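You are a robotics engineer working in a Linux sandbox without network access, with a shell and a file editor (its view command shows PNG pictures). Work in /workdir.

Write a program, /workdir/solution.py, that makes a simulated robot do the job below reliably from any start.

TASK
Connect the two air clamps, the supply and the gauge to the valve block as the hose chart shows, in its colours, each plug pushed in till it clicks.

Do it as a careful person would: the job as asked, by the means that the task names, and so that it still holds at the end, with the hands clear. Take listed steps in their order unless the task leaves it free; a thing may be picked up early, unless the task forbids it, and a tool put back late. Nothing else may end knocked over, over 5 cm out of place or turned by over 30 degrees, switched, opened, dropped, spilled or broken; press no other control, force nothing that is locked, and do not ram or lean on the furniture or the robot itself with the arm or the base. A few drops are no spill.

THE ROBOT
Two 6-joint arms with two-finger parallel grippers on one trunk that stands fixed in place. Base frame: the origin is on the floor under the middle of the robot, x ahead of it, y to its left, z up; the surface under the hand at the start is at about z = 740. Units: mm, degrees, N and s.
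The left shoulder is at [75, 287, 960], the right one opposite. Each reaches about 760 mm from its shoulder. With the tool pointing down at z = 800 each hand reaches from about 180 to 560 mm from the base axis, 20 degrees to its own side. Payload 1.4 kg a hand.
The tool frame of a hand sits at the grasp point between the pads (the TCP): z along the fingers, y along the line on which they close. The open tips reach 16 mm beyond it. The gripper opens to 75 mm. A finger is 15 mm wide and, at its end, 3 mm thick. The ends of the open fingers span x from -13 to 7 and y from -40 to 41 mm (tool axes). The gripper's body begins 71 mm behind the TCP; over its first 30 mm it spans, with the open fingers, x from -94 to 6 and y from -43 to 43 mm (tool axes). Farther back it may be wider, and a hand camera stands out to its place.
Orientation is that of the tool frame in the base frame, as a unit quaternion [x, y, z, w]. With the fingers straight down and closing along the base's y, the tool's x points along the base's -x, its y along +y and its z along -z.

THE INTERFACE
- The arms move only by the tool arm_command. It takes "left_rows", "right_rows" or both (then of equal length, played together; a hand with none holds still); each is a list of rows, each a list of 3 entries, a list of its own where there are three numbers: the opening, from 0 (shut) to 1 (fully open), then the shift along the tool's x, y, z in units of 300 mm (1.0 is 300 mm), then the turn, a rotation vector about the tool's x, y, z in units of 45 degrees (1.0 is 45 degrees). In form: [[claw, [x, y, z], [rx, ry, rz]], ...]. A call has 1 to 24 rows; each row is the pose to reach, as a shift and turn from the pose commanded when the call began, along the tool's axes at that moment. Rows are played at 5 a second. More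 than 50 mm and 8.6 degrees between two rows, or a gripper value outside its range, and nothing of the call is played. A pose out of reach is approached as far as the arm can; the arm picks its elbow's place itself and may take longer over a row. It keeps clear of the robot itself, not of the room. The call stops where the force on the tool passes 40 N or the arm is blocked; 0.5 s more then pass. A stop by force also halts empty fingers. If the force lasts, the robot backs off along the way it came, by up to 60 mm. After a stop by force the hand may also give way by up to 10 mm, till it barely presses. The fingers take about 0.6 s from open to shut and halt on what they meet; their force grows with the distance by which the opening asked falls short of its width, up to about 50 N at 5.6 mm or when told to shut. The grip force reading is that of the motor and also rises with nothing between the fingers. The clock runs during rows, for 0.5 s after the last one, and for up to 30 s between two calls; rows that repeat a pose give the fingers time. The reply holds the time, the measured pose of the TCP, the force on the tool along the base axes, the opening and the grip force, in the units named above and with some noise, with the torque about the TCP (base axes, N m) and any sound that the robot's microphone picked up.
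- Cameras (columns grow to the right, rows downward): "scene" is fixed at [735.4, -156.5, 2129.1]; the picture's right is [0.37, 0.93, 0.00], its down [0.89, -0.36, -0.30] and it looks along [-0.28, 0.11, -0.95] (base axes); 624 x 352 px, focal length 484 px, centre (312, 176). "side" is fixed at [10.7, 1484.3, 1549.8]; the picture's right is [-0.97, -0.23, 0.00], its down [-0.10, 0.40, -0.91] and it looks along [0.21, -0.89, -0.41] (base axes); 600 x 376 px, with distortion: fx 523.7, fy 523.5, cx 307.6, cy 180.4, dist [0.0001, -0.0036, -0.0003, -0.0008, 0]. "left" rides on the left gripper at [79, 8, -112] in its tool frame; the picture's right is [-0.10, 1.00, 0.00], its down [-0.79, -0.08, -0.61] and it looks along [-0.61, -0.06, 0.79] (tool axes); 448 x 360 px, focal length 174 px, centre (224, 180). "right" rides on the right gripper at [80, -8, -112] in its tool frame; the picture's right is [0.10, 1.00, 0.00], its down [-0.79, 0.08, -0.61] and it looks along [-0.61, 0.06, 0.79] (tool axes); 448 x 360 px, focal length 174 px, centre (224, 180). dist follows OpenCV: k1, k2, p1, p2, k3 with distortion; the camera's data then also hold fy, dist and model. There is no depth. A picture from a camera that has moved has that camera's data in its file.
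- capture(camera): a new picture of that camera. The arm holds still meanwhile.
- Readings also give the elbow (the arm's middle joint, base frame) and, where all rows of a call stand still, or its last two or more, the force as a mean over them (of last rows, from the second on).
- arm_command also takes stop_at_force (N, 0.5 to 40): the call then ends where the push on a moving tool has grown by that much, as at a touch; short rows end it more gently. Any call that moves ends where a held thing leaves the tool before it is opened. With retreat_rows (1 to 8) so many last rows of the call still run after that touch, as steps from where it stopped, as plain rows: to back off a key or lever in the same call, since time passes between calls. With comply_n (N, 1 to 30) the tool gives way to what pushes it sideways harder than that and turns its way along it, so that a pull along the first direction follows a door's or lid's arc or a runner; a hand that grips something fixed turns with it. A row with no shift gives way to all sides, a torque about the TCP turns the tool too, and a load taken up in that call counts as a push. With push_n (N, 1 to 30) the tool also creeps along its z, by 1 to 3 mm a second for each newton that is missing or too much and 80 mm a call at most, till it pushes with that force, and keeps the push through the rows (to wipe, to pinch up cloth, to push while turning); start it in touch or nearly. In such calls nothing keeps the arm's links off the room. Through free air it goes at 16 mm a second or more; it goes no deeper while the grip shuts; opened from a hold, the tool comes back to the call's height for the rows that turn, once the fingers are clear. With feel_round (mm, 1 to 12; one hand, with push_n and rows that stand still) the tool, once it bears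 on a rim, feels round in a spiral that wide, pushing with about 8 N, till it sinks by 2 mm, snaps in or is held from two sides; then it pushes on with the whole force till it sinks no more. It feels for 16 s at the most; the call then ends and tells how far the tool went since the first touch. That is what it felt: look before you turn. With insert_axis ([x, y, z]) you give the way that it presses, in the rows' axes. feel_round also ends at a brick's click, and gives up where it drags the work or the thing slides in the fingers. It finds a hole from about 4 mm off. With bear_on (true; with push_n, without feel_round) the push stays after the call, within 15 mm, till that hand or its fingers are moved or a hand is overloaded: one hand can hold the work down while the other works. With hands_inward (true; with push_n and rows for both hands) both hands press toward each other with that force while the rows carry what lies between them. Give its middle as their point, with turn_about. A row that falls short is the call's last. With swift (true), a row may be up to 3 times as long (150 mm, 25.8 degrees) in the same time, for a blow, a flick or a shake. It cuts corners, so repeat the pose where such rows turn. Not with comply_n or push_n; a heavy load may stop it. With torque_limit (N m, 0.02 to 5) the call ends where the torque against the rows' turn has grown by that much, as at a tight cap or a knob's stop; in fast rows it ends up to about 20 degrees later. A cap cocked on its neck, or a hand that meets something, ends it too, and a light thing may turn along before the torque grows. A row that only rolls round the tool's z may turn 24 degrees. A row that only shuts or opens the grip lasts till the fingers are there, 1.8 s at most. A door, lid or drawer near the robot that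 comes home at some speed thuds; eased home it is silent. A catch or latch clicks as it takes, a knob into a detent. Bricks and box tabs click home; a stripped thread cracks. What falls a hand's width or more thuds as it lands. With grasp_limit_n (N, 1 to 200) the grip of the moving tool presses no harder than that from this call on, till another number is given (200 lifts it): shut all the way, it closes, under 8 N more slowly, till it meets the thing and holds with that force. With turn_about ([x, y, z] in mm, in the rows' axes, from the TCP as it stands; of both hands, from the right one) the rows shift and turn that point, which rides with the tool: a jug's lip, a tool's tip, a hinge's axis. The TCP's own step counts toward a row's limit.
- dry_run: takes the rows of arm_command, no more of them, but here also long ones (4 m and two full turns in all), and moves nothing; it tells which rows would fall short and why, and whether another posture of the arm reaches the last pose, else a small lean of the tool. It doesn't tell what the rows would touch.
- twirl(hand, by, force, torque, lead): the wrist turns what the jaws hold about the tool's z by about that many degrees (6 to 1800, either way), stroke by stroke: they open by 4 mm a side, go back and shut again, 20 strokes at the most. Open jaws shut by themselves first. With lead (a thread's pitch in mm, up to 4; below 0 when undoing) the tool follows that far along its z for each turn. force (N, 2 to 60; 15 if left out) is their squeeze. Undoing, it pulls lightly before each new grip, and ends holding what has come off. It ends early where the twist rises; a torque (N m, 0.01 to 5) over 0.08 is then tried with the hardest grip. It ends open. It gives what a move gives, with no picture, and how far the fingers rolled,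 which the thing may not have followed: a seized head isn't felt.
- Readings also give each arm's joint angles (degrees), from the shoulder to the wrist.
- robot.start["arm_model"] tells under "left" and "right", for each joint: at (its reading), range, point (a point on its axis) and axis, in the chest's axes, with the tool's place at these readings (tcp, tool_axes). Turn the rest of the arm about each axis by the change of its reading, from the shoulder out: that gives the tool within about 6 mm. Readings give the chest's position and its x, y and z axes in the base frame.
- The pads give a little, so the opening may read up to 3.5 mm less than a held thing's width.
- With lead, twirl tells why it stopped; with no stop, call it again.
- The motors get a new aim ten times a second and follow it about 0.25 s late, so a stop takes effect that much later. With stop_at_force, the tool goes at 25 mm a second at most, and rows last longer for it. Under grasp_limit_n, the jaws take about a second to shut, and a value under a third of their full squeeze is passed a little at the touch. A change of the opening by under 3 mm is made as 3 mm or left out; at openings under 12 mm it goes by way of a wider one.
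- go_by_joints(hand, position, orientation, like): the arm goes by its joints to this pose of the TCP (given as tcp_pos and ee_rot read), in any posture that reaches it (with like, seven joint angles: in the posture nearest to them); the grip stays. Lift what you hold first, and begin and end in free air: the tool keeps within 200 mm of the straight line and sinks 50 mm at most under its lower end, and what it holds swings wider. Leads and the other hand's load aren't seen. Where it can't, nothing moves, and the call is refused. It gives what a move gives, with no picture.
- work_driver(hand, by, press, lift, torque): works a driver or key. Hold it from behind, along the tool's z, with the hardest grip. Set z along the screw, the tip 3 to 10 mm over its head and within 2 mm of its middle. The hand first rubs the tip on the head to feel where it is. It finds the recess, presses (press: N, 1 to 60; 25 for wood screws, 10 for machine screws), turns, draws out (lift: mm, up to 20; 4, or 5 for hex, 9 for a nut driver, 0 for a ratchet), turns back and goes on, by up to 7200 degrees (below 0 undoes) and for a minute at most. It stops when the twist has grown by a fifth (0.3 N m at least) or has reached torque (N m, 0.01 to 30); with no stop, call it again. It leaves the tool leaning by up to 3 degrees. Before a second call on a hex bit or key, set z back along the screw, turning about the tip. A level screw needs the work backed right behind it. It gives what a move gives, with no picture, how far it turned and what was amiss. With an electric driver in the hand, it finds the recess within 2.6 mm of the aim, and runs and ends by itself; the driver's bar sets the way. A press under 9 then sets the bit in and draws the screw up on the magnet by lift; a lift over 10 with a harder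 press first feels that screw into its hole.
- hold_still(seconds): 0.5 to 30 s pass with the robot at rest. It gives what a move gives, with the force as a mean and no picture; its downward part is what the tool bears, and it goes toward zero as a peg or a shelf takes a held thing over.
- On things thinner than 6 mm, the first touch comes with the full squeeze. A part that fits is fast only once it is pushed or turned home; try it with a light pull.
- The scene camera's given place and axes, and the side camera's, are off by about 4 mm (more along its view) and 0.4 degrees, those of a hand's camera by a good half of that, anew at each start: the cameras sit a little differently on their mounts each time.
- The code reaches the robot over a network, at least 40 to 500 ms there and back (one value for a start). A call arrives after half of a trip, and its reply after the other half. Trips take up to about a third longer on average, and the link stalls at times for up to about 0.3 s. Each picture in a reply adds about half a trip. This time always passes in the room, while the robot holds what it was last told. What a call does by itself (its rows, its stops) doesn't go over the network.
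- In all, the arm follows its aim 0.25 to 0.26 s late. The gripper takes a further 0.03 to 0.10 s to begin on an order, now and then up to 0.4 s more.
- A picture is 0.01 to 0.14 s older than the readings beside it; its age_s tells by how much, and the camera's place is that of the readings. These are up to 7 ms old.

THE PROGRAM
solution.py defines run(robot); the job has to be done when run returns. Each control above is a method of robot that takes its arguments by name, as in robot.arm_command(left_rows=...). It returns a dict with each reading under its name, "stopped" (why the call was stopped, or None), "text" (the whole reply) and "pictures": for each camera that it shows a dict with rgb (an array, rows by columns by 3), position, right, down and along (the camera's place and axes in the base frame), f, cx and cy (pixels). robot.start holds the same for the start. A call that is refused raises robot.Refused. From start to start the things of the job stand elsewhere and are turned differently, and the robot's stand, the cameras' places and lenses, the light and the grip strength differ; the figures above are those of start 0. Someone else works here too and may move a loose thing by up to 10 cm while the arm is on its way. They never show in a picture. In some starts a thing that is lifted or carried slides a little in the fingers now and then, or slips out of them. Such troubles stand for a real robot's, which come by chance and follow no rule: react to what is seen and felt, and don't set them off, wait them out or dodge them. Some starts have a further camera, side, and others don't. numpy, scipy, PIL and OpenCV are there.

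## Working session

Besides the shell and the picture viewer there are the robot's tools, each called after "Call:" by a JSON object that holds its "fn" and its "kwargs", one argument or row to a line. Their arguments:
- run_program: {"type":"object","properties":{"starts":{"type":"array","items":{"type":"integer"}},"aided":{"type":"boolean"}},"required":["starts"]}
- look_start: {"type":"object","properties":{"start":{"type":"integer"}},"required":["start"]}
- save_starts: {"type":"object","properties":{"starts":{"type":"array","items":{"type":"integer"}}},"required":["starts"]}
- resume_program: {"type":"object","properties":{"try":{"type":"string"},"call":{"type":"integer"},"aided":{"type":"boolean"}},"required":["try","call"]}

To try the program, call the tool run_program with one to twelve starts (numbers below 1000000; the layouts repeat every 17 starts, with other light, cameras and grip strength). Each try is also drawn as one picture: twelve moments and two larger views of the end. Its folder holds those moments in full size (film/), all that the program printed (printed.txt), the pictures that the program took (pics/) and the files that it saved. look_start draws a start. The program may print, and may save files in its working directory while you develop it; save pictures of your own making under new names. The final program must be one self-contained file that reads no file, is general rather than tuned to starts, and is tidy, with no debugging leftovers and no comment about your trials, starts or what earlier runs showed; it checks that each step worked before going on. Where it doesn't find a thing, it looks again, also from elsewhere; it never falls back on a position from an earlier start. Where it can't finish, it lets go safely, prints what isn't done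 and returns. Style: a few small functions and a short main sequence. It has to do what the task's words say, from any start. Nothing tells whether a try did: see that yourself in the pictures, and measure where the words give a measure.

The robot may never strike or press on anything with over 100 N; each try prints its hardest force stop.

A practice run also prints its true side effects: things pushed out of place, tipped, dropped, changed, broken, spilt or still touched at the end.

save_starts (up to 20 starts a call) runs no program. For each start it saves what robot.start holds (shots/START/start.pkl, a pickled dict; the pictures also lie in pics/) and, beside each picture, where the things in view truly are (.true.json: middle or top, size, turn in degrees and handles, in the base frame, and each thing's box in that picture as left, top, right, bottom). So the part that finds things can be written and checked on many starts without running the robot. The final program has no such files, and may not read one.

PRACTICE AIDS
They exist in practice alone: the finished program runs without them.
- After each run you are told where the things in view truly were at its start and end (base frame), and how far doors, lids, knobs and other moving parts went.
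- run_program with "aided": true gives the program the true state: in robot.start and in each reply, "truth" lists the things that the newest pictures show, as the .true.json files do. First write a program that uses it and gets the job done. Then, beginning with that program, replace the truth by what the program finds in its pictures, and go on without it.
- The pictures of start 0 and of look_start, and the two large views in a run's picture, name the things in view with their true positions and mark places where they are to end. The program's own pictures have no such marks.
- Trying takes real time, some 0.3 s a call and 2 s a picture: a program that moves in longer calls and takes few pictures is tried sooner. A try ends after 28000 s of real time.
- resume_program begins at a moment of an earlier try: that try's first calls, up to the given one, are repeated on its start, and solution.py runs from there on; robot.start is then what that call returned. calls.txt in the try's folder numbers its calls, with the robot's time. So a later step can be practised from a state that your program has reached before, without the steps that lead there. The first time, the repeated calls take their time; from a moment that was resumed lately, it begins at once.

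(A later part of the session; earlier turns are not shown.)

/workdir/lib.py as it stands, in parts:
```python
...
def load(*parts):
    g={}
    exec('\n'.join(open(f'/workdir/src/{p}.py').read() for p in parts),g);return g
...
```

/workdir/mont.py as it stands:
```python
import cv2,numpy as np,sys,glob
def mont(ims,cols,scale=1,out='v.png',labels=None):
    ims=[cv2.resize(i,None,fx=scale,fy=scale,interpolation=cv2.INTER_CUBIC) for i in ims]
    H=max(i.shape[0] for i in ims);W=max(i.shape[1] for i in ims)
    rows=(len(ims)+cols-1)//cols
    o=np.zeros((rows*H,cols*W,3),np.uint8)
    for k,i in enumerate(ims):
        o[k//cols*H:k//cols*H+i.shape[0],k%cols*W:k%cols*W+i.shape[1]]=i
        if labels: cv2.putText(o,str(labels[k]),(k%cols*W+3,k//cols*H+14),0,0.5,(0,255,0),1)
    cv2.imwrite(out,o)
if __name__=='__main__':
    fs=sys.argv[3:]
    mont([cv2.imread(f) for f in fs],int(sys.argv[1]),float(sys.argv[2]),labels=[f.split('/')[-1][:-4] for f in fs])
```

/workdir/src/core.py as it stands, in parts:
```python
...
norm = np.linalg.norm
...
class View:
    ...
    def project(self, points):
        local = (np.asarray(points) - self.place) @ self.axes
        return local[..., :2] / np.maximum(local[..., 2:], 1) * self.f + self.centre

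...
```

```bash
cd /workdir && cat src/job.py
```

```text
def park(arm):
    arm.move((np.array([230, arm.sign * 400, 980]) - np.r_[arm.row.state[:2], 0], tool_axes(0, 0)))


def find_row(arm):
    """Looks for the row of ports, then at it from several sides to learn the arm's errors. Tells whether it found it."""
    lookouts = ((330, 60, 900, 40), (360, 160, 900, 35), (340, -20, 880, 40), (400, 60, 920, 30), (320, 110, 930, 35),
                (380, 20, 880, 35), (390, 120, 880, 35))
    for x, y, z, tilt in lookouts:
        arm.move((np.array([x, arm.sign * y, z]) - np.r_[arm.row.state[:2], 0], tool_axes(0, tilt)))
        arm.look()
        if arm.oriented:
            for x, y, z, yaw, tilt in ((-80, 70, 830, 0, 35), (-90, 180, 830, 25, 25), (-110, 330, 850, -25, 30)):
                arm.move((np.array([x, arm.sign * y, z]), tool_axes(arm.sign * yaw, tilt)))
                arm.look()
            break
    park(arm)
    return arm.oriented


def survey(arm, again, missed):
    """A far view and two near ones of this arm's side, from elsewhere when it looks again."""
    views, shift = [], np.array([[0, 0], [-25, -65], [15, 65]][again % 3])
    for x, y, z in ((-200, 150, 950), (-80, 320, 860), (-80, 110, 860)):
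        arm.move((np.r_[(shift + [x, y]) * [1, arm.sign], z], tool_axes(0, 0)))
        views.append(arm.look())
    return Scene(views, arm.row.filled, missed)


def grasp_pose(plug, along=0, tilt=TILT):
    """The fingertips beside the back of the sleeve, or so far along the plug's axis from there."""
    R = tool_axes(plug.yaw, tilt)
    pinch = plug.at(along - 8) + along / 8 * UP
    return np.r_[pinch[:2], max(pinch[2] - 2, REST_Z)] - 11.5 * R[:, 2], R


def clears_units(p, R):
    """Whether the gripper's body stays before the units or over them."""
    x, y, z = (p + grid([-94], [-43, 0, 43], [-71]) @ R.T).T
    return all((x < 12) | (z > np.where(abs(y) > 300, 885, 856)))


def lean_for(arm, plug, along=0, tilts=(TILT, TILT + 8, TILT - 8, 10, 0, 45)):
    """The first of these tilts at which the hand gets at a plug, or None."""
    for tilt in tilts:
        p, R = grasp_pose(plug, along, tilt)
        margins = [-20, 0, 56], [-12, 0, -3], [8, -12 * arm.sign, -6]
        if clears_units(p, R) and arm.reaches(*((p + margin, R) for margin in margins)):
            return tilt


def find_again(view, plug):
    """Corrects a plug's pose by a close view. Tells whether it still lies there."""
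    spots = plug.at(*grid(np.arange(-15, 16, 1.5), np.arange(-7.5, 8, 1.5)).T)
    near = [other for other in find_plugs(view, plug.colour, spots, plug.dip) if other.axes[:, 0] @ plug.axes[:, 0] > 0.9]
    fits = [fit_plug([view], guess, np.array([3, 3, 1.2, 4, 5]), (5, 3, 2, 1.5, 1.5), grounded=True) for guess in near[:1] + [plug]]
    found = max(fits, key=lambda fit: fit.score)
    if found.score < 0.5 and not near:
        return False
    plug.centre = found.centre + 0.5 * ((plug.centre - found.centre) @ found.axes[:, 0]) * found.axes[:, 0]
    plug.axes = found.axes
    return True


def steer(arm, p, R, lean, weights):
    """Aims beyond a pose to get the hand there against hoses and friction, as long as that helps. Returns that lean."""
    worst = 20
    for _ in range(3):
        miss = (p - arm.pose()[0]) * weights
        if not 3 < norm(miss) < worst or norm(lean + miss) > 24:
            break
        arm.glide([p + lean, p + lean + miss, p + lean + miss], (2, 7), R, (0.7, 0.2))
        lean, worst = lean + miss, 0.85 * norm(miss)
    return lean


def straddle(arm, p, R, above, aside):
    """Comes down aside with shut fingers, slides over the plug, which nudges raised hoses away, opens and goes down."""
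    low = p + 0.42 * above
    arm.glide([p + above, p + above + aside, low + aside, low], (3, 4, 6) if aside.any() else (0, 4, 0), R, (0.8, 0.6))
    arm.gap = OPEN_GAP
    arm.glide([low, low], [9], R, (0.7, 0.1))
    lean = steer(arm, low, R, np.zeros(3), [1, 1, 0.5])
    arm.glide([low + lean, p + lean, p + lean], (8, 3), R, (0.7, 0.3))
    return steer(arm, p, R, lean, [0.7, 0.6, 1])


def pick(arm, scene, plug, along, tilt):
    """Takes a plug, presses it flat on the table if its hose props it up, and draws it out from under what is above.

    Tells whether the fingers hold something of the right width.
    """
    p, R = grasp_pose(plug, along, tilt)
    above, arm.gap = turn(plug.yaw * UP) @ [-13, 0, 54], SHUT_GAP
    arm.move((np.r_[(p + above)[:2], 860], R), (p + above + 8 * UP, R))
    arm.wobble(p + above, R)
    if not find_again(arm.look(), plug):
        return False
    (p, R), out = grasp_pose(plug, along, tilt), scene.way_out(plug, along)
    lean = straddle(arm, p, R, above, out * (cramp(plug, scene.hoses, 25, along * plug.axes[:, 0]) > 0.1))
    if any(abs((arm.pose()[0] - p) @ turn(plug.yaw * UP)) > [8, 12, 7]):
        return False
    flat = np.r_[p[:2], REST_Z - 11.5 * R[2, 2]]
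    if along == 0 and p[2] > flat[2] + 1.5:
        arm.grip(LIGHT_GAP)
        arm.glide([p + lean, flat + lean, flat + lean], (8, 3), R)
        steer(arm, flat, R, lean, [0, 0, 1])
        p = flat
    arm.grip(SHUT_GAP)
    thinnest = 11.5 if along == 0 else 3.2
    return thinnest < arm.width < 15.5 and arm.move((p + out + 6 * UP, R), stride=12) and arm.width > thinnest


def carry(arm, goal, height, axes):
    """Lifts the held plug so high and brings the hand down on the goal."""
    p, R = arm.pose()
    arm.move((np.r_[p[:2], height], R), (np.r_[min(goal[0], -85), goal[1], height], axes), (goal, axes), stride=20)


def passes_fitted(arm, y):
    low, high = sorted((arm.pose()[0][1], y))
    return any(low - 25 < PORT_Y[port] < high + 25 for port in arm.row.filled)


def let_go(arm):
    arm.grip(OPEN_GAP)
    p, R = arm.pose()
    clear = p - 45 * R[:, 2]
    clear[0] = max(clear[0], min(p[0], -145))
    arm.move((clear, R), (np.r_[clear[:2], 870], R))


def held_plug(view, colour, tilt):
    """A plug that was taken at this tilt, in the tool's frame, if it still sits well enough to be pushed in."""
    p, R = view.tool
    axes = R @ tool_axes(0, tilt).T
    guess = Plug(colour, p + 11.5 * R[:, 2] + 8 * axes[:, 0], axes)
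    plug = max((fit_plug([view], guess, np.array([4, 3.5, 1.5, 8, 1.5]), start=start) for start in (0, 7, -7)),
               key=lambda plug: plug.score)
    slid = (plug.centre - guess.centre) @ plug.axes[:, 0]
    if view.gap < 11 or plug.score < 0.3 or not -7 < slid < 12 or norm(turn_of(plug.axes @ axes.T)) > 14:
        return None
    return Plug(colour, (plug.centre - p) @ R, R.T @ plug.axes)


def before(arm, port):
    """The place of the plug's nose from which the hand's camera sees the bore over it, between the fingers."""
    return PORTS[port] + [-24, 3 * arm.sign, -7]


def line_up(arm, port, tilt):
    """Brings the held plug level before the port. Returns its nose in the tool's frame and the tool's axes, or None."""
    R = tool_axes(0, tilt)
    nose = (NOSE * AHEAD - GRIP) @ R
    for aside in (0, 0, 4, -4):
        goal = before(arm, port) + aside * LEFT
        arm.wobble(goal + [-11, 0, 4.5] - R @ nose, R)
        arm.creep(nose, goal)
        view = arm.look()
        held = held_plug(view, COLOUR[port], tilt)
        if held is None:
            return None
        nose, level = held.at(NOSE), turn(AHEAD * -np.degrees(np.arcsin(held.axes[1, 2]))) @ held.axes.T
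        if norm(turn_of(level @ R.T)) > 4:
            R = level
        elif port in view.ports or len(view.ports) > 2:
            break
    return nose, R


def touch(arm, nose, mouth):
    """Creeps ahead till the nose meets the port, and returns its place, or None if something holds it back before.

    A nose that is late is farther back on the camera's line of sight than it seemed, hence higher, so the way sinks.
    """
    def creep(depth, rise):
        arm.creep(nose, mouth + [depth, 0, rise])
        p, R = arm.pose()
        return p + R @ nose - mouth - [depth, 0, rise]

    creep(-13, -3)
    if not any(norm(creep(-5 + k, -0.3) * [0.5, 1, 1]) < 2.2 + k for k in range(3)):
        return None
    for depth, rise in ((9, -1), (16, -3.5), (23, -6)):
        x, y, z = creep(depth, rise) + [depth, 0, rise]
        if x < depth - 2:
            break
    return mouth + [x, y, max(z, -0.42 * x - 1)]


def press(arm, place, R, force):
    """Pushes the plug ahead with this force and eases off. Returns how far the hand has gone from the place."""
    ramp = np.linspace(0, force, 2 + force // 4)[1:]
    forces = np.r_[1, 2, ramp, [force] * 3, ramp[-2::-1], 0]
    offsets = arm.dither(len(forces), 0.45)
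    offsets[:2] = 0
    arm.strain([place + 4 * AHEAD] * len(forces), R, offsets, forces)
    return arm.pose()[0] - place


def push_home(arm, port, R):
    """Pushes a plug that has entered its bore until it clicks, taking a fresh grip between the pushes."""
    for force in (35, 35, 37):
        press(arm, arm.pose()[0], R, force)
        if arm.clicked:
            break
        arm.grip(OPEN_GAP - 3)
        R = tool_axes(0, TILT)
        arm.wobble(seated(port).at(-6, 0, -3) + GRIP, R)
        arm.grip(SHUT_GAP)
        if arm.width < 11:
            break
    return arm.clicked


def insert(arm, port, tilt):
    """Feels for the bore with the held plug and pushes it home. Tells whether it clicked."""
    for aside, up in ((0, 0), (0, 1.5), (-2, 0), (2, 0), (0, -2)):
        lined = line_up(arm, port, tilt)
        place = touch(arm, lined[0], PORTS[port] + [0, aside, up]) if lined else None
        if place is None:
            break
        (nose, R), arm.clicked = lined, False
        went = press(arm, place - R @ nose, R, 13)
        entered = 1.5 < went[0] < 13 and norm(went[1:]) < 6
        if arm.clicked or entered and push_home(arm, port, R):
            return True
        forces = np.interp(np.arange(11), [0, 3, 5, 8], [0, 1, 1, 0]) * (-10 if entered else -1)
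        arm.strain(arm.pose()[0] - np.outer(np.interp(np.arange(11), [5, 10], [0, 30]), AHEAD), R, arm.dither(11, 0.6), forces)
        if arm.width < 11:
            break
    return False


def connect(arm, scene, plug, tilt):
    """Takes a plug to its port and pushes it home, or else lays it down before the port."""
    waiting = Plug(plug.colour, before(arm, plug.port) - (NOSE + 11) * AHEAD + 4 * UP, np.eye(3))
    goal, R = waiting.centre + GRIP + scene.way_out(waiting), tool_axes(0, tilt)
    if pick(arm, scene, plug, 0, tilt):
        carry(arm, goal, goal[2] + 42 * passes_fitted(arm, goal[1]), R)
        if insert(arm, plug.port, tilt):
            arm.row.filled.add(plug.port)
        elif arm.width > 11:
            arm.move((goal - 30 * AHEAD, R), (goal - [30, 0, 38], R), stride=15)
    else:
        scene.missed.append(plug.at(0))
    let_go(arm)


def shift(arm, scene, plug, spots):
    """Lays a plug down at the first of the spots that the arm reaches, taking it wherever it is easiest to get at."""
    ways = sorted((0, -20, -42, -64), key=lambda along: scene.effort(plug, along) - along / 120)
    along, tilt = next(((along, tilt) for along in ways if (tilt := lean_for(arm, plug, along)) is not None), (0, None))
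    spot = next((spot for spot in spots[:30] if lean_for(arm, spot, tilts=[TILT])), None)
    if spot and tilt is not None and pick(arm, scene, plug, along, tilt):
        goal, R = grasp_pose(spot, along, tilt)
        carry(arm, goal - 4 * UP, 832 if passes_fitted(arm, goal[1]) else goal[2] + 25, R)
    else:
        scene.missed.append(plug.at(along))
    let_go(arm)


def within_reach(arm, plug):
    return any(lean_for(arm, plug, along) is not None for along in (0, -42))


def step(arm, scene, ports, shifts):
    """Fits a plug to one of these ports, or first moves what would make trouble. Tells whether it found work."""
    plugs = sorted((plug for plug in scene.plugs if plug.port in ports), key=scene.cost)
    plug = next((plug for plug in plugs if within_reach(arm, plug)), None)
    if plug is None:
        return False
    tilt, ends = lean_for(arm, plug, tilts=(TILT, TILT + 8, TILT - 8)), (plug, plug.mate)
    coming = ports & {plug.port, plug.mate.port}
    stuck = tilt is None or scene.effort(plug) > 2.3 + 0.7 * shifts[plug.port]
    movers = [plug] if stuck else [other for other in scene.plugs if (
        plug.mate.port not in scene.filled if other in ends else scene.harm(other, coming) > 0.4)]
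    moves = {other: scene.moves(other, coming) for other in movers if within_reach(arm, other)}
    gains = {other: moves[other][0][0] - scene.effort(other) for other in moves}
    mover = max(gains, key=gains.get, default=None)
    if stuck or mover and gains[mover] > 0.35 + 0.1 * shifts[plug.port] ** 2:
        shift(arm, scene, mover, [spot for _, spot in moves[mover]])
        shifts[plug.port] += 1
    else:
        connect(arm, scene, plug, tilt)
    return True


def untangle(arm, scene, ports):
    """Draws the outermost plug whose hose could not be followed farther out. Tells whether there is one."""
    strays = [plug for plug in scene.plugs if plug.port is None and plug.colour in map(COLOUR.get, ports)]
    for plug in sorted(strays, key=lambda plug: scene.effort(plug) - arm.sign * plug.centre[1] / 50):
        if within_reach(arm, plug):
            spots = [spot for _, spot in scene.moves(plug, set()) if arm.sign * (spot.centre - plug.centre)[1] > 50]
            shift(arm, scene, plug, spots)
            return True
    return False


def serve(arm, ports, missed, shifts):
    """Fills these ports stage by stage as far as this arm can. Tells whether any was empty."""
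    again, idle = 0, 0
    for count in range(STEPS):
        scene = survey(arm, again, missed)
        empty = ports - scene.filled
        if not empty or idle > 3:
            return count > 0
        due = empty if idle > 2 else empty & STAGES[min(map(STAGE.get, empty))]
        idle = 0 if step(arm, scene, due, shifts) or idle == 2 and untangle(arm, scene, due) else idle + 1
        again = again + 1 if empty.isdisjoint(scene.filled) else 0
    return True


def work(left, right):
    """Each arm fills its half of the row, then both help where they reach, till a last look finds all ports filled."""
    row, missed, shifts = left.row, [], np.zeros(len(PORTS))
    serve(right, STAGES[0], missed, shifts)
    park(right)
    for k, arm in enumerate([left, right] * ROUNDS):
        mine = (arm.sign * PORT_Y > 0) | (k > 1) & (arm.sign * (PORT_Y + row.state[1]) > -80)
        busy = serve(arm, set(np.nonzero(mine)[0].tolist()), missed, shifts)
        park(arm)
        if not busy and len(row.filled) == len(PORTS):
            return


def run(robot):
    row = Row()
    arms = [Arm(robot, side, row) for side in ("left", "right")]
    try:
        park(arms[1])
        if all([find_row(arm) for arm in arms]):
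            work(*arms)
    except robot.Refused as refusal:
        print("Stopped by a refused call:", refusal)
        for arm in arms:
            let_go(arm)
    for port in sorted(set(range(len(PORTS))) - row.filled):
        print(f"Not done: no {COLOUR[port]} plug has clicked into {PORT_NAMES[port]}.")
```

```bash
cd /workdir && cat src/dbg.py; cat sm.py; cat src/r1.py
```

```text
import pickle as _pk, time as _tm, sys as _sys, traceback as _tb
np.set_printoptions(suppress=True,precision=1,linewidth=170,floatmode='fixed',sign=' ')
LOG=[];EV=[];TAG=[''];TRUTH=[None];CALLS=[0];ARMS={}
class _Counting:
    def __init__(s,r): s._r=r;s.start=r.start;s.Refused=r.Refused
    def __getattr__(s,n):
        f=getattr(s._r,n)
        def g(**k):
            r=f(**k);CALLS[0]+=1
            x=[l for l in r['text'].split('\n') if 'out of reach' in l or not l.startswith(('left','right','clock','chest','stops so','taken'))] if n!='dry_run' else []
            if x: P('   !',[y.replace('; the commanded pose is now the measured one','').replace('stopped in ','')[:130] for y in x])
            return r
        return g
def P(*a): print(f'[{CALLS[0]}]',*a)
def _look(self):
    r=self.robot.capture(camera=self.side);picture=r['pictures'][self.side];TRUTH[0]=r.get('truth')
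    v=self.register(picture)
    LOG.append(dict(pic=picture,side=self.side,place=v.place,axes=v.axes,tool=v.tool,gap=v.gap,seen=v.ports,angles=self.angles,reading=self.reading,state=self.row.state.copy(),cov=self.row.cov.copy(),filled=set(self.row.filled),tag=_sys._getframe(1).f_code.co_name,truth=TRUTH[0],call=CALLS[0]))
    v.n=len(LOG)-1
    return v
Arm.look=_look
_init=Arm.__init__
def _i(self,*a): _init(self,*a);ARMS[self.side]=self
Arm.__init__=_i
SNAP={}
def snap():
    a=ARMS['left'];SNAP[CALLS[0]]=dict(state=a.row.state.copy(),cov=a.row.cov.copy(),filled=set(a.row.filled),arms={k:dict(aim=x.aim,gap=x.gap,looked=x.looked,oriented=x.oriented) for k,x in ARMS.items()})
def dump():
    _pk.dump(LOG,open('log.pkl','wb'));_pk.dump(SNAP,open('snap.pkl','wb'))
def rel(a):
    p,R=a.pose();k=abs(PORT_Y-p[1]).argmin();return f'{p-[0,PORT_Y[k],PORT_Z] if TAG[0]=="insert" else p} {turn_of(R@tool_axes(0,TILT).T)} w{a.width} t{a.reply["clock"]:.0f}'
def wrap(name,after,owner=None,before=None):
    f=getattr(owner,name) if owner else globals()[name]
    def g(*a,**k):
        if not owner and name in('pick','insert','survey','carry','let_go'): TAG[0]=name;snap()
        if before: before(*a,**k)
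        r=f(*a,**k);after(r,*a,**k);return r
    setattr(owner,name,g) if owner else globals().__setitem__(name,g)
def ps(p): return f'{p.colour} {p.centre[:2].round().astype(int)} y{p.yaw:.0f} d{p.dip:.0f} s{p.score:.2f}'
LIMIT=[1100]
def _sv(r,arm,again,missed):
    if arm.reply['clock']>LIMIT[0]: raise TimeoutError
    P('SURVEY',arm.side,'pic',len(LOG)-3,sorted(arm.row.filled),f't{arm.reply["clock"]:.0f}')
    for p in sorted(r.plugs,key=lambda p:-p.centre[1]):
        if arm.sign*p.centre[1]>-160: print('       ',ps(p),'->',p.port,f'e{r.effort(p):.2f}','' if p.port is None else f'c{r.cost(p):.2f}')
wrap('survey',_sv)
wrap('connect',lambda *a:None,before=lambda arm,sc,p,t:P('CONNECT',ps(p),'->',p.port,'tilt',round(t)))
wrap('shift',lambda *a:None,before=lambda arm,sc,p,a:P('SHIFT',ps(p),'to',a[0].centre[:2].round().astype(int),round(a[0].yaw)))
wrap('find_again',lambda r,v,p:P('   again',ps(p) if r else None,'pic',len(LOG)-1))
wrap('pick',lambda r,arm,sc,p,*a:P('  pick',a,r,rel(arm)))
wrap('straddle',lambda r,arm,p,R,ab,a:P('   aside',a,'lean',r) if a.any() or r.any() else 0)
wrap('way_out',lambda r,sc,p,al=0:r.any() and P('   out' if p.centre[2]<775 else '   lane',r),Scene)
wrap('carry',lambda r,arm,g,h,R:P('  carry',g,round(h),'err',arm.pose()[0]-g,'w',arm.width))
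wrap('let_go',lambda r,arm:None)
def _hp(r,v,c,t):
    T=tool_axes(0,TILT);P('  held',None if r is None else f'{T@r.centre} {turn_of(T@r.axes)}','w',v.gap,'ports',LOG[-1]['seen'],'pic',len(LOG)-1)
wrap('held_plug',_hp)
NOSE_T=[np.zeros(3)]
def _n(arm):
    p,R=arm.pose();n=p+R@NOSE_T[0];k=abs(PORT_Y-n[1]).argmin();return f'{n-PORTS[k]} {turn_of(R@tool_axes(0,TILT).T)}'
def _cr(r,arm,tip,goal):
    NOSE_T[0]=tip;p,R=arm.pose()
    if goal[0]>0: P('   touch',_n(arm),'prev',*EV[-2:])
    EV.append(p+R@tip-goal)
wrap('creep',_cr,Arm)
def _st(r,arm,p,R,s,f=0):
    if TAG[0]!='insert' or np.ndim(f)==0: P('   wob',len(p),arm.pose()[0]-p[-1],'F',np.array(arm.reply[arm.side+'_wrist_force']))
    else: P(f'   push {f[abs(f).argmax()]:.0f}',_n(arm))
wrap('strain',_st,Arm)
wrap('insert',lambda r,arm,port,t:P(' insert',port,r))
_lc=link_costs
def link_costs(v,pl):
    r=_lc(v,pl);print('      links',pl[0].colour,[f'P{p.port}' if p.port is not None else int(p.centre[1]) for p in pl],r[np.triu_indices(len(pl),1)]);return r
_run=run
def run(robot):
    print('wall',_tm.strftime('%H:%M:%S'))
    try: main(_Counting(robot))
    except Exception: _tb.print_exc(file=_sys.stdout)
    dump()
    print('FILLED',sorted(ARMS['left'].row.filled),'cpu',round(_tm.process_time()),'wall',_tm.strftime('%H:%M:%S'))
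main=_run
def restore(robot,run,call):
    S=_pk.load(open(__import__('glob').glob(f'/workdir/runs/{run}*/snap.pkl')[0],'rb'))[call];CALLS[0]=call
    row=Row();row.state,row.cov,row.filled=S['state'],S['cov'],S['filled']
    arms=[Arm(robot,s,row) for s in('left','right')] if 'left_joint angles' in robot.start else None
    for a in arms:
        a.__dict__.update(S['arms'][a.side])
    return arms
def truth_of(arm,colour,origin,port):
    r=arm.robot.capture(camera=arm.side);m=np.r_[origin,0]+PORTS[port]
    t=min((t for t in r['truth'] if t['name']==colour+' hose plug'),key=lambda t:norm(np.array(t['centre'])-m))
    LOG.append(dict(pic=r['pictures'][arm.side]))
    return f"TRUE nose {np.array(t['centre'])+[26,0,0]-m} yaw {t['yaw']+90} tilt {t['tilt']} pic {len(LOG)-1}"
import sys,re,glob
f=glob.glob(f'runs/{sys.argv[1]}*/printed.txt')[0];out=''
for l in open(f):
    l=l.rstrip();m=re.match(r'\[(\d+)\]\s*(.*)',l)
    if not m:
        if l.startswith(('FILLED','Not done','Traceback','Stopped')) or 'Error' in l: out+='\n'+l
        continue
    n,t=m.groups();t=re.sub(r'\[\s+','[',re.sub(r'\s+',' ',t)).replace('np.float64','')
    if t.startswith('SURVEY'): w=t.split();out+=f'\n[{n}] {w[1][0].upper()} p{w[3]} {w[-1]} '
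    elif t.startswith(('CONNECT','SHIFT')): out+=t.replace('CONNECT','C').replace('SHIFT','S')+' '
    elif t.startswith('aside'): out+='a(%s,%s) '%tuple(str(round(float(x))) for x in re.findall(r'-?\d+(?:\.\d)?',t)[:2])
    elif t.startswith('lane'): out+='LANE(%s,%s) '%tuple(str(round(float(x))) for x in re.findall(r'-?\d+(?:\.\d)?',t)[:2])
    elif t.startswith('again None'): out+='LOST '
    elif t.startswith('pick'):
        a=re.match(r'pick \((-?\d+), \(?(-?\d+)',t);out+=f"pick{a.group(1) if a.group(1)!='0' else ''}{'+' if 'True' in t else 'FAIL'} "
    elif t.startswith('held'): out+='h0 ' if 'None' in t else 'h%.0f '%float(re.findall(r'-?\d+\.\d',t)[4]) if 0 else ('hNone ' if 'None' in t else 'h ')
    elif t.startswith('touch'): out+='t(%s,%s,%s) '%tuple(re.findall(r'-?\d+\.\d',t)[:3])
    elif t.startswith('push'): out+='%sN:%s '%(t.split()[1],re.findall(r'-?\d+\.\d',t)[0])
    elif t.startswith('insert'): out+='OK' if 'True' in t else 'NO'
    elif t.startswith('!'):
        for k,v in (('snap','*'),('pop','POP '),('thud','THUD '),('passed its limit','F40 '),('out of reach','OOR '),('left the','SLIP '),('leave','SLIP ')):
            if k in t: out+=v
print(out)

def main(robot):
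    arms=restore(robot,'049',449);LIMIT[0]=robot.start['clock']+130
    serve(arms[1],set(range(6,12)),[],np.zeros(12))
```

```bash
cd /workdir; nproc; free -g; ls runs | tail -12; python3 sm.py 052
```

```text
2
               total        used        free      shared  buff/cache   available
Mem:               3           0           3           0           0           3
Swap:              0           0           0
041_start1
042_start0
043_start0
044_start0
045_start2
046_start2
047_start2
048_start1
049_start1
050_start1
051_start4
052_start4

[27] R p9 t36 S white [-30 -245] y-19 d-1 s0.96 to [-80 -269] 0 pick+ 
[54] R p13 t70 C red [-36 -105] y10 d1 s0.85 -> 10 tilt 30 pick+ h t(-0.8,0.4,-2.1) 13N:5.9 *35N:14.2 OK
[86] R p18 t124 OOR 
[93] L p21 t135 S red [-96 33] y-16 d-0 s0.94 to [-80 93] 33 a(0,0) pick+ OOR 
[120] L p25 t174 C blue [-118 183] y-13 d-0 s0.92 -> 5 tilt 30 pick+ h t(2.7,0.0,-0.5) 13N:9.3 *35N:18.3 OKOOR 
[151] L p30 t227 C blue [-99 207] y46 d1 s0.93 -> 1 tilt 30 a(0,0) pick+ h t(2.4,0.2,-0.7) 13N:9.2 *35N:17.8 OKOOR 
[179] L p35 t280 C red [-89 81] y6 d0 s0.87 -> 2 tilt 30 a(0,0) pick+ h t(5.9,-0.3,-0.0) 13N:11.8 *35N:21.6 OKOOR 
[209] L p40 t333 C red [-128 -89] y-72 d1 s0.64 -> 4 tilt 30 a(0,0) pick+ h0 NOOOR 
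[234] L p45 t381 C red [-91 46] y-33 d4 s0.60 -> 4 tilt 30 a(5,15) pick+ h0 NO
[273] L p50 t436 C red [-76 61] y-31 d8 s0.85 -> 4 tilt 30 LANE(5,12) a(0,21) pick+ h h t(4.8,-0.9,0.3) 13N:10.5 *35N:19.3 OKOOR 
[309] L p56 t508 C yellow [-68 332] y-36 d0 s0.90 -> 3 tilt 30 pick+ h t(3.6,-0.1,0.3) 13N:9.4 *35N:19.4 OKOOR 
[338] L p61 t562 C yellow [-81 278] y37 d1 s0.91 -> 0 tilt 30 a(0,0) pick+ h t(2.5,0.0,-1.1) 13N:9.5 *35N:17.7 OKOOR 
[366] L p66 t614 
[373] R p69 t626 C red [-57 -81] y27 d2 s0.84 -> 6 tilt 30 pick+ h t(4.5,0.8,0.1) 13N:9.5 *35N:19.1 OK
[400] R p74 t675 C blue [-137 -159] y-12 d1 s0.86 -> 7 tilt 30 a(15,6) pick+ h t(5.6,0.3,-0.9) 13N:11.0 *35N:19.9 OK
[430] R p79 t729 C blue [-195 -285] y-80 d4 s0.78 -> 9 tilt 30 pick+ h t(3.2,-1.7,-4.8) 13N:3.3 -1N:-25.2 h t(4.4,1.3,-0.1) 13N:10.4 *35N:19.1 OK
[465] R p85 t800 C white [-78 -273] y-17 d0 s0.96 -> 8 tilt 30 a(0,0) pick+ h t(3.1,0.4,0.1) 13N:9.8 35N:15.5 *35N:15.0 OK
[499] R p90 t863 S white [-112 -282] y-45 d-2 s0.32 to [-80 -372] 0 pick+ 
[521] R p94 t896 C white [-96 -301] y-47 d-0 s0.95 -> 11 tilt 30 a(0,0) pick+ h t(1.3,-0.4,-2.0) 13N:8.7 *35N:17.8 OK
[549] R p99 t950 OOR 
[556] L p102 t961 
FILLED [0, 1, 2, 3, 4, 5, 6, 7, 8, 9, 10, 11] cpu 50 wall 18:26:25
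```

```bash
cd /workdir && cat t2.py; cat t13.py; cat lib.py | head -50; python3 t2.py 052 3 1.3 35 39 40 43 44 45 48 49 50
```

```text
from lib import *
L=logs(sys.argv[1]);ids=list(map(int,sys.argv[4:]))
mont([up(bgr(L[i],float(sys.argv[3]))) for i in ids],int(sys.argv[2]),labels=[f"{i} {L[i].get('tag')} {L[i].get('seen')}" for i in ids])
from lib import *
import time
g=load('core','plug','plan');globals().update({k:g[k] for k in g if not k.startswith('__')})
L=logs(sys.argv[1])
ks=list(map(int,sys.argv[2:])) or [i for i in range(len(L)-2) if all(l.get('tag')=='survey' for l in L[i:i+3]) and L[i]['tool'][0][2]>920]
for k in ks:
    V=[vw(g,l) for l in L[k:k+3]];fill=set(L[k+2]['filled']);sg=1 if L[k]['side']=='left' else -1
    sc=Scene(V,fill,[]);print('--',k,sorted(fill),' '.join(f'{p.colour[0]}({p.centre[0]:.0f},{p.centre[1]:.0f},{p.yaw:.0f})>{p.port}'+(f':{sc.cost(p):.1f}' if p.port is not None and sg*PORT_Y[p.port]>0 else '') for p in sorted(sc.plugs,key=lambda p:-p.centre[1]) if sg*p.centre[1]>-150))
    empty={p for p in range(12) if sg*PORT_Y[p]>0}-fill
    if not empty: continue
    due=empty&STAGES[min(map(STAGE.get,empty))]
    mine=[p for p in sc.plugs if p.port in due]
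    if not mine: continue
    plug=min(mine,key=sc.cost);coming={plug.port,plug.mate.port}&due;H={o:sc.harm(o,coming) for o in sc.plugs if o not in(plug,plug.mate)}
    movers=[o for o,h in H.items() if h>.4]+[e for e in (plug,plug.mate) if plug.mate.port not in fill]
    print('     next',plug.port,f'e{sc.effort(plug):.2f} out',sc.way_out(plug)[:2],' | '.join(f'{o.colour[0]}{o.centre[1]:.0f} h{H.get(o,0):.1f} g{(m:=sc.moves(o,coming)[0])[0]-sc.effort(o):.2f}>({m[1].centre[0]:.0f},{m[1].centre[1]:.0f},{m[1].yaw:.0f})' for o in movers))
import pickle,sys,glob,numpy as np,cv2
from mont import mont
def load(*parts):
    g={}
    exec('\n'.join(open(f'/workdir/src/{p}.py').read() for p in parts),g);return g
def logs(run):
    return pickle.load(open(sorted(glob.glob(f'/workdir/runs/{run}*/log.pkl'))[0],'rb'))
np.set_printoptions(suppress=True,precision=1,linewidth=170)
def vw(g,l):
    v=g['View'](l['pic']);v.place,v.axes,v.tool,v.gap,v.ports=l['place'],l['axes'],l['tool'],l['gap'],l['seen'];return v
def rowof(g,l):
    r=g['Row']();r.state=l['state'].copy();r.cov=l['cov'].copy();r.filled=set(l['filled']);return r
def bgr(l,Z=1,gamma=.8):
    im=(255*(l['pic']['rgb'][...,::-1]/255.)**gamma).astype(np.uint8)
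    return cv2.resize(im,None,fx=Z,fy=Z,interpolation=cv2.INTER_CUBIC)
def up(im): return np.ascontiguousarray(im[::-1,::-1])
def dots(im,v,P,Z,col=(0,255,0),r=1):
    for q in (v.project(np.reshape(P,(-1,3)))+.5)*Z: cv2.circle(im,tuple(np.clip(q,-9999,9999).round().astype(int).tolist()),r,col,-1)
def crop(im,v,c,Z,half=(30,30)):
    u=((v.project(c)+.5)*Z).round().astype(int)
    return cv2.getRectSubPix(im,(int(2*half[0]*Z),int(2*half[1]*Z)),(float(u[0]),float(u[1])))
```

View /workdir/v.png

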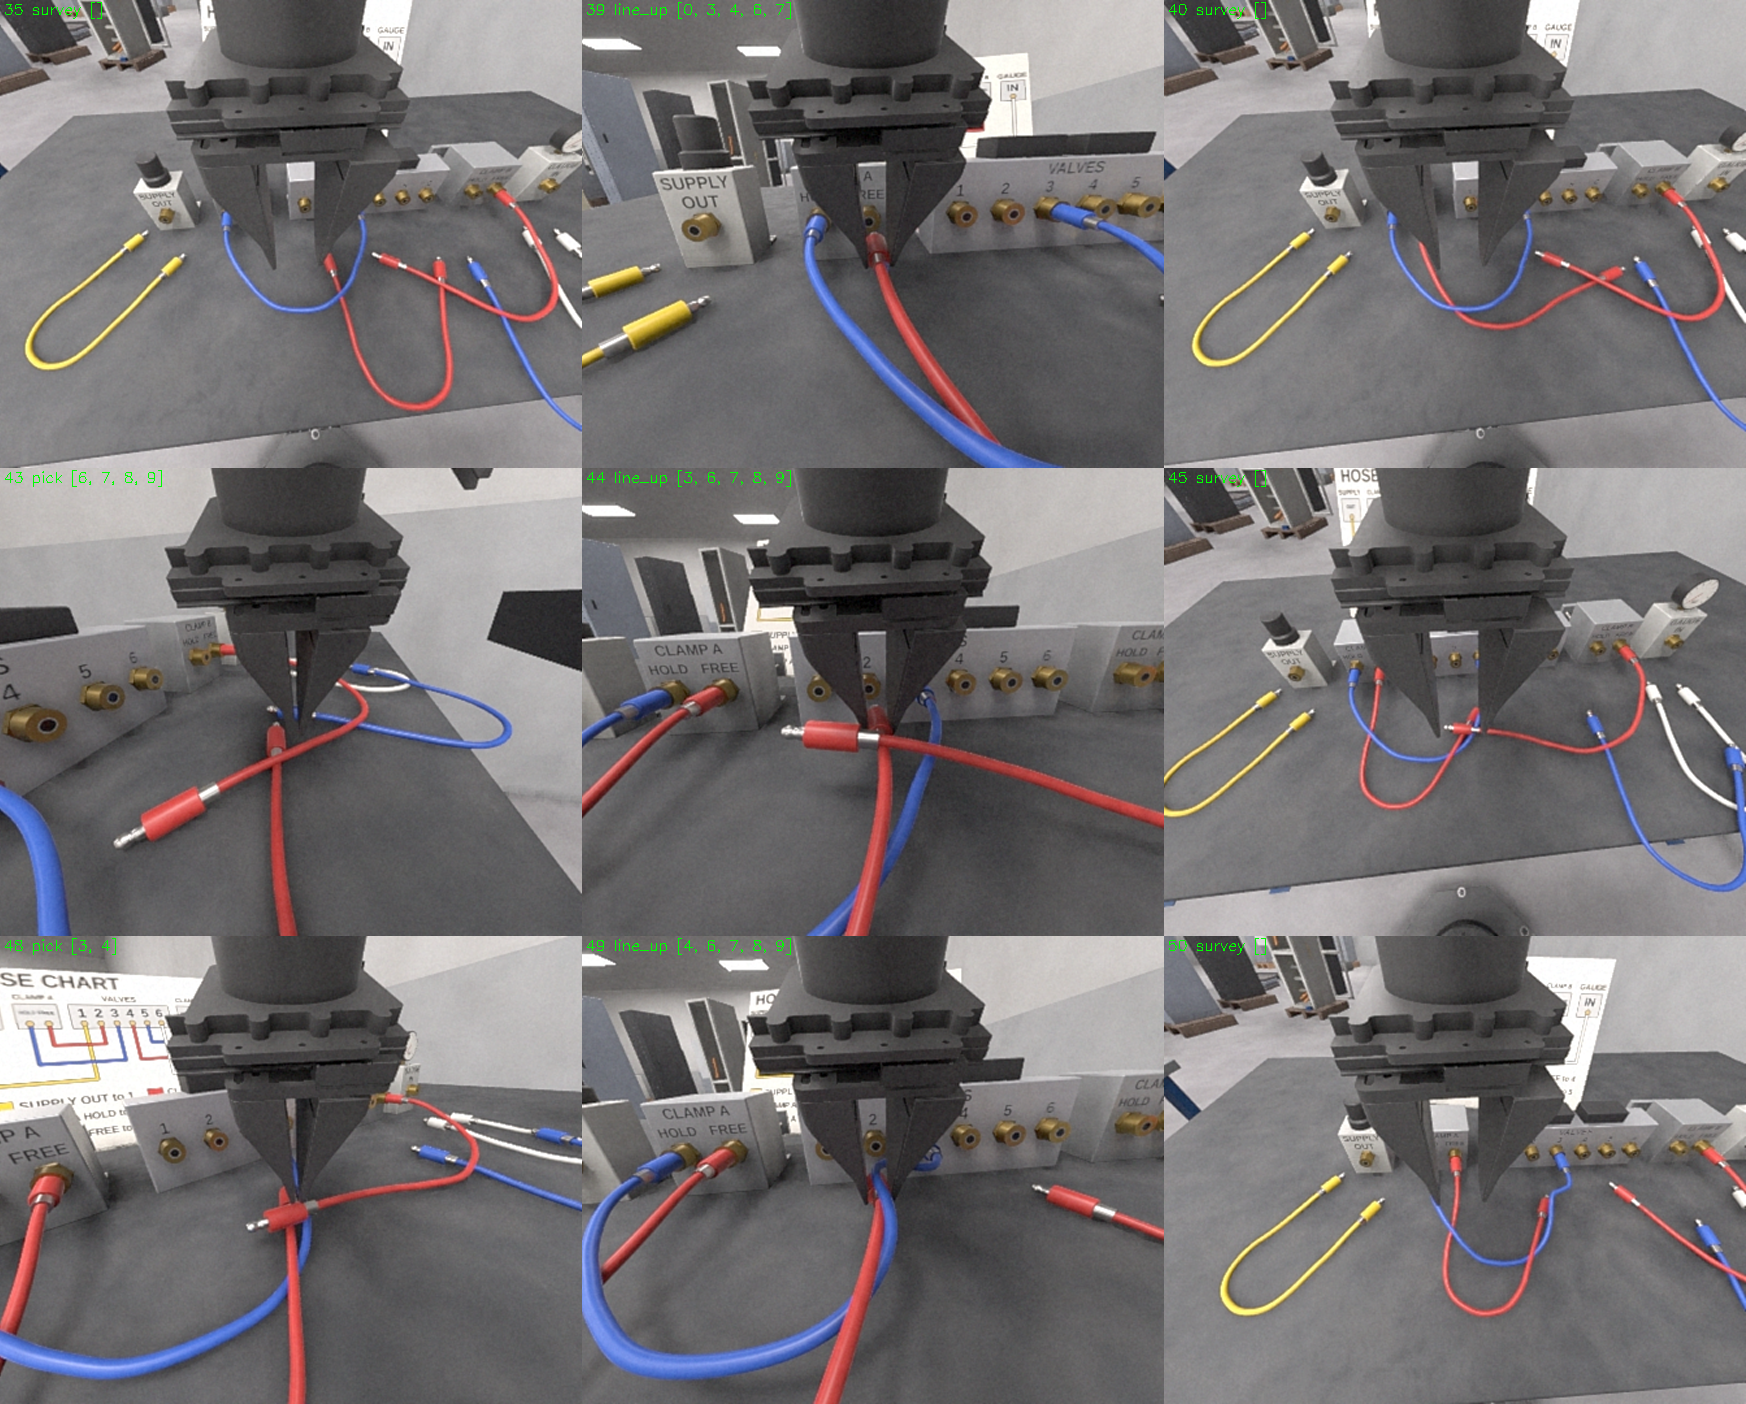

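```bash
cd /workdir && for d in $(ls runs); do echo "$d $(stat -c %y runs/$d/printed.txt 2>/dev/null | cut -c6-19) $(grep -h -m1 '^wall' runs/$d/printed.txt 2>/dev/null)"; done; ls shots/0 shots/0/pics
```

```text
002_start0 12-26 07:54:42 
003_start0 12-26 07:55:51 
004_start0 12-26 08:00:06 
004_start13 12-26 08:00:22 
004_start9 12-26 08:00:04 
005_start0 12-26 08:06:34 
006_start0 12-26 08:11:32 
007_start0 12-26 08:15:50 
008_start0 12-26 08:17:43 
009_start0 12-26 08:20:40 
010_start0 12-26 08:23:22 
011_start0 12-26 08:25:42 
012_start0 12-26 08:29:34 
013_start0 12-26 08:31:58 
014_start0 12-26 08:34:54 
015_start0 12-26 08:40:02 
016_start0 12-26 08:42:43 
017_start0 12-26 08:44:56 
018_start0 12-26 08:47:28 
019_start0 12-26 08:49:10 
020_start0 12-26 08:50:53 
021_start0 12-26 08:52:13 
022_start0 12-26 08:56:07 
023_start0 12-26 08:57:54 
024_start0 12-26 08:59:30 
025_start0 12-26 09:11:14 
025_start1 12-26 09:11:13 
025_start3 12-26 09:11:14 
025_start6 12-26 09:11:14 
026_start1 12-26 10:08:45 
027_start1 12-26 10:16:30 
027_start2 12-26 10:16:34 
027_start5 12-26 10:16:34 
028_start1 12-26 10:28:19 
029_start1 12-26 10:31:15 
029_start2 12-26 10:31:23 
030_start1 12-26 10:34:09 
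031_start1 12-26 10:53:20 
032_start1 12-26 10:59:23 
033_start1 12-26 11:00:14 
034_start1 12-26 11:02:36 
035_start1 12-26 11:11:46 
036_start1 12-26 11:19:18 
037_start1 12-26 11:54:49 
038_start1 12-26 12:05:36 
039_start1 12-26 12:08:55 
040_start1 12-26 12:20:03 
041_start1 12-26 12:30:51 
042_start0 12-26 13:13:24 
043_start0 12-26 13:33:35 
044_start0 12-26 14:16:34 wall 13:40:36
045_start2 12-26 14:51:07 wall 14:19:04
046_start2 12-26 15:12:11 wall 15:09:49
047_start2 12-26 15:37:00 wall 15:14:10
048_start1 12-26 16:12:52 wall 15:39:40
049_start1 12-26 16:46:40 wall 16:21:07
050_start1 12-26 17:20:21 wall 17:17:08
051_start4 12-26 17:52:11 wall 17:23:03
052_start4 12-26 18:26:25 wall 18:01:19
shots/0:
pics
start.pkl

shots/0/pics:
000_left.json
000_left.png
000_left.true.json
000_right.json
000_right.png
000_right.true.json
000_scene.json
000_scene.png
000_scene.true.json
000_side.json
000_side.png
000_side.true.json
```

```bash
cd /workdir && for d in runs/004* runs/025* runs/026* runs/027* runs/028* runs/029* runs/052*; do echo "$d $(ls $d | tr '\n' ' ')"; find $d -type f -printf '%TH:%TM:%.2TS %P\n' | sort | sed -n '1p;$p'; tail -1 $d/calls.txt | cut -c1-100; done; stat -c '%y %n' src/e*.py
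```

```text
runs/004_start0 ba.pkl calls.txt film film.png log.pkl pics printed.txt solution.py 
00:00:00 calls.txt
08:02:14 ba.pkl
71 83.0 s arm_command
runs/004_start13 ba.pkl calls.txt film film.png log.pkl pics printed.txt solution.py 
00:00:00 calls.txt
08:03:25 ba.pkl
71 106.0 s arm_command
runs/004_start9 ba.pkl calls.txt film film.png log.pkl pics printed.txt solution.py 
00:00:00 calls.txt
08:03:00 ba.pkl
71 79.1 s arm_command
runs/025_start0 calls.txt film film.png log.pkl pics printed.txt solution.py 
00:00:00 calls.txt
09:11:14 printed.txt
31 41.2 s arm_command
runs/025_start1 calls.txt film film.png log.pkl pics printed.txt solution.py 
00:00:00 calls.txt
09:11:13 printed.txt
31 41.9 s arm_command
runs/025_start3 calls.txt film film.png log.pkl pics printed.txt solution.py 
00:00:00 calls.txt
09:11:14 printed.txt
31 41.3 s arm_command
runs/025_start6 calls.txt film film.png log.pkl pics printed.txt solution.py 
00:00:00 calls.txt
09:11:14 printed.txt
31 42.5 s arm_command
runs/026_start1 calls.txt film film.png log.pkl pics printed.txt snap.pkl solution.py 
00:00:00 calls.txt
10:08:45 snap.pkl
952 1868.4 s arm_command
runs/027_start1 calls.txt film film.png log.pkl pics printed.txt snap.pkl solution.py 
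00:00:00 calls.txt
10:16:30 snap.pkl
26 105.8 s arm_command
runs/027_start2 calls.txt film film.png log.pkl pics printed.txt snap.pkl solution.py 
00:00:00 calls.txt
10:16:34 snap.pkl
26 112.2 s arm_command
runs/027_start5 calls.txt film film.png log.pkl pics printed.txt snap.pkl solution.py 
00:00:00 calls.txt
10:16:34 snap.pkl
26 111.4 s arm_command
runs/028_start1 calls.txt film film.png log.pkl pics printed.txt snap.pkl solution.py 
00:00:00 calls.txt
10:28:19 snap.pkl
91 228.5 s arm_command
runs/029_start1 calls.txt film film.png log.pkl pics printed.txt snap.pkl solution.py 
00:00:00 calls.txt
10:31:15 snap.pkl
40 48.8 s capture
runs/029_start2 calls.txt film film.png log.pkl pics printed.txt snap.pkl solution.py 
00:00:00 calls.txt
10:31:23 snap.pkl
40 62.4 s capture
runs/052_start4 calls.txt film film.png log.pkl pics printed.txt snap.pkl solution.py 
00:00:00 calls.txt
18:26:25 snap.pkl
557 964.6 s arm_command
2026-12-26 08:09:41.447991459 +0000 src/e1.py
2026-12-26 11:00:56.720581556 +0000 src/e10.py
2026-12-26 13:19:23.836885175 +0000 src/e11.py
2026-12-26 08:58:25.588751676 +0000 src/e2.py
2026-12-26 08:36:49.732265516 +0000 src/e3.py
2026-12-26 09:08:43.280335455 +0000 src/e4.py
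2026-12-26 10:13:16.082660622 +0000 src/e5.py
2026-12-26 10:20:56.022619198 +0000 src/e6.py
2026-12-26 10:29:21.187847567 +0000 src/e7.py
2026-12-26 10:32:01.872650700 +0000 src/e8.py
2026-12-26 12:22:06.016314222 +0000 src/e9.py
```

```bash
cd /workdir && cat > t16.py <<'E'
from lib import *
import json
ims=[]
for s in range(17):
    st=pickle.load(open(f'shots/{s}/start.pkl','rb'))
    g=load('core');out=None
    X,Y=np.meshgrid(np.arange(520,150,-1.0)+20,np.arange(450,-450,-1.0),indexing='ij')
    acc=np.zeros(X.shape+(3,),np.uint8);best=np.full(X.shape,1e9)
    for side in('left','right'):
        p=st['pictures'][side];v=g['View'](p);P=np.stack([X,Y,0*X+744],-1);u=v.project(P).astype(np.float32)
        im=cv2.remap(p['rgb'][...,::-1],u[...,0],u[...,1],cv2.INTER_CUBIC)
        v.tool=(np.array(st[side+'_tcp_pos']),g['Rot'].from_quat(st[side+'_ee_rot']).as_matrix());v.gap=75
        d=np.linalg.norm(P-v.place,axis=-1)+1e4*~g['in_sight'](v,P)
        m=d<best;acc[m]=im[m];best=np.minimum(best,d)
    ims.append(cv2.resize((255*(acc/255.)**.8).astype(np.uint8),None,fx=.7,fy=.7,interpolation=cv2.INTER_AREA))
mont(ims,3,labels=[str(s) for s in range(17)])
E
python3 t16.py
```

```text
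Traceback (most recent call last):
  File "/workdir/t16.py", line 13, in <module>
    d=np.linalg.norm(P-v.place,axis=-1)+1e4*~g['in_sight'](v,P)
                                             ~^^^^^^^^^^^^
KeyError: 'in_sight'
```

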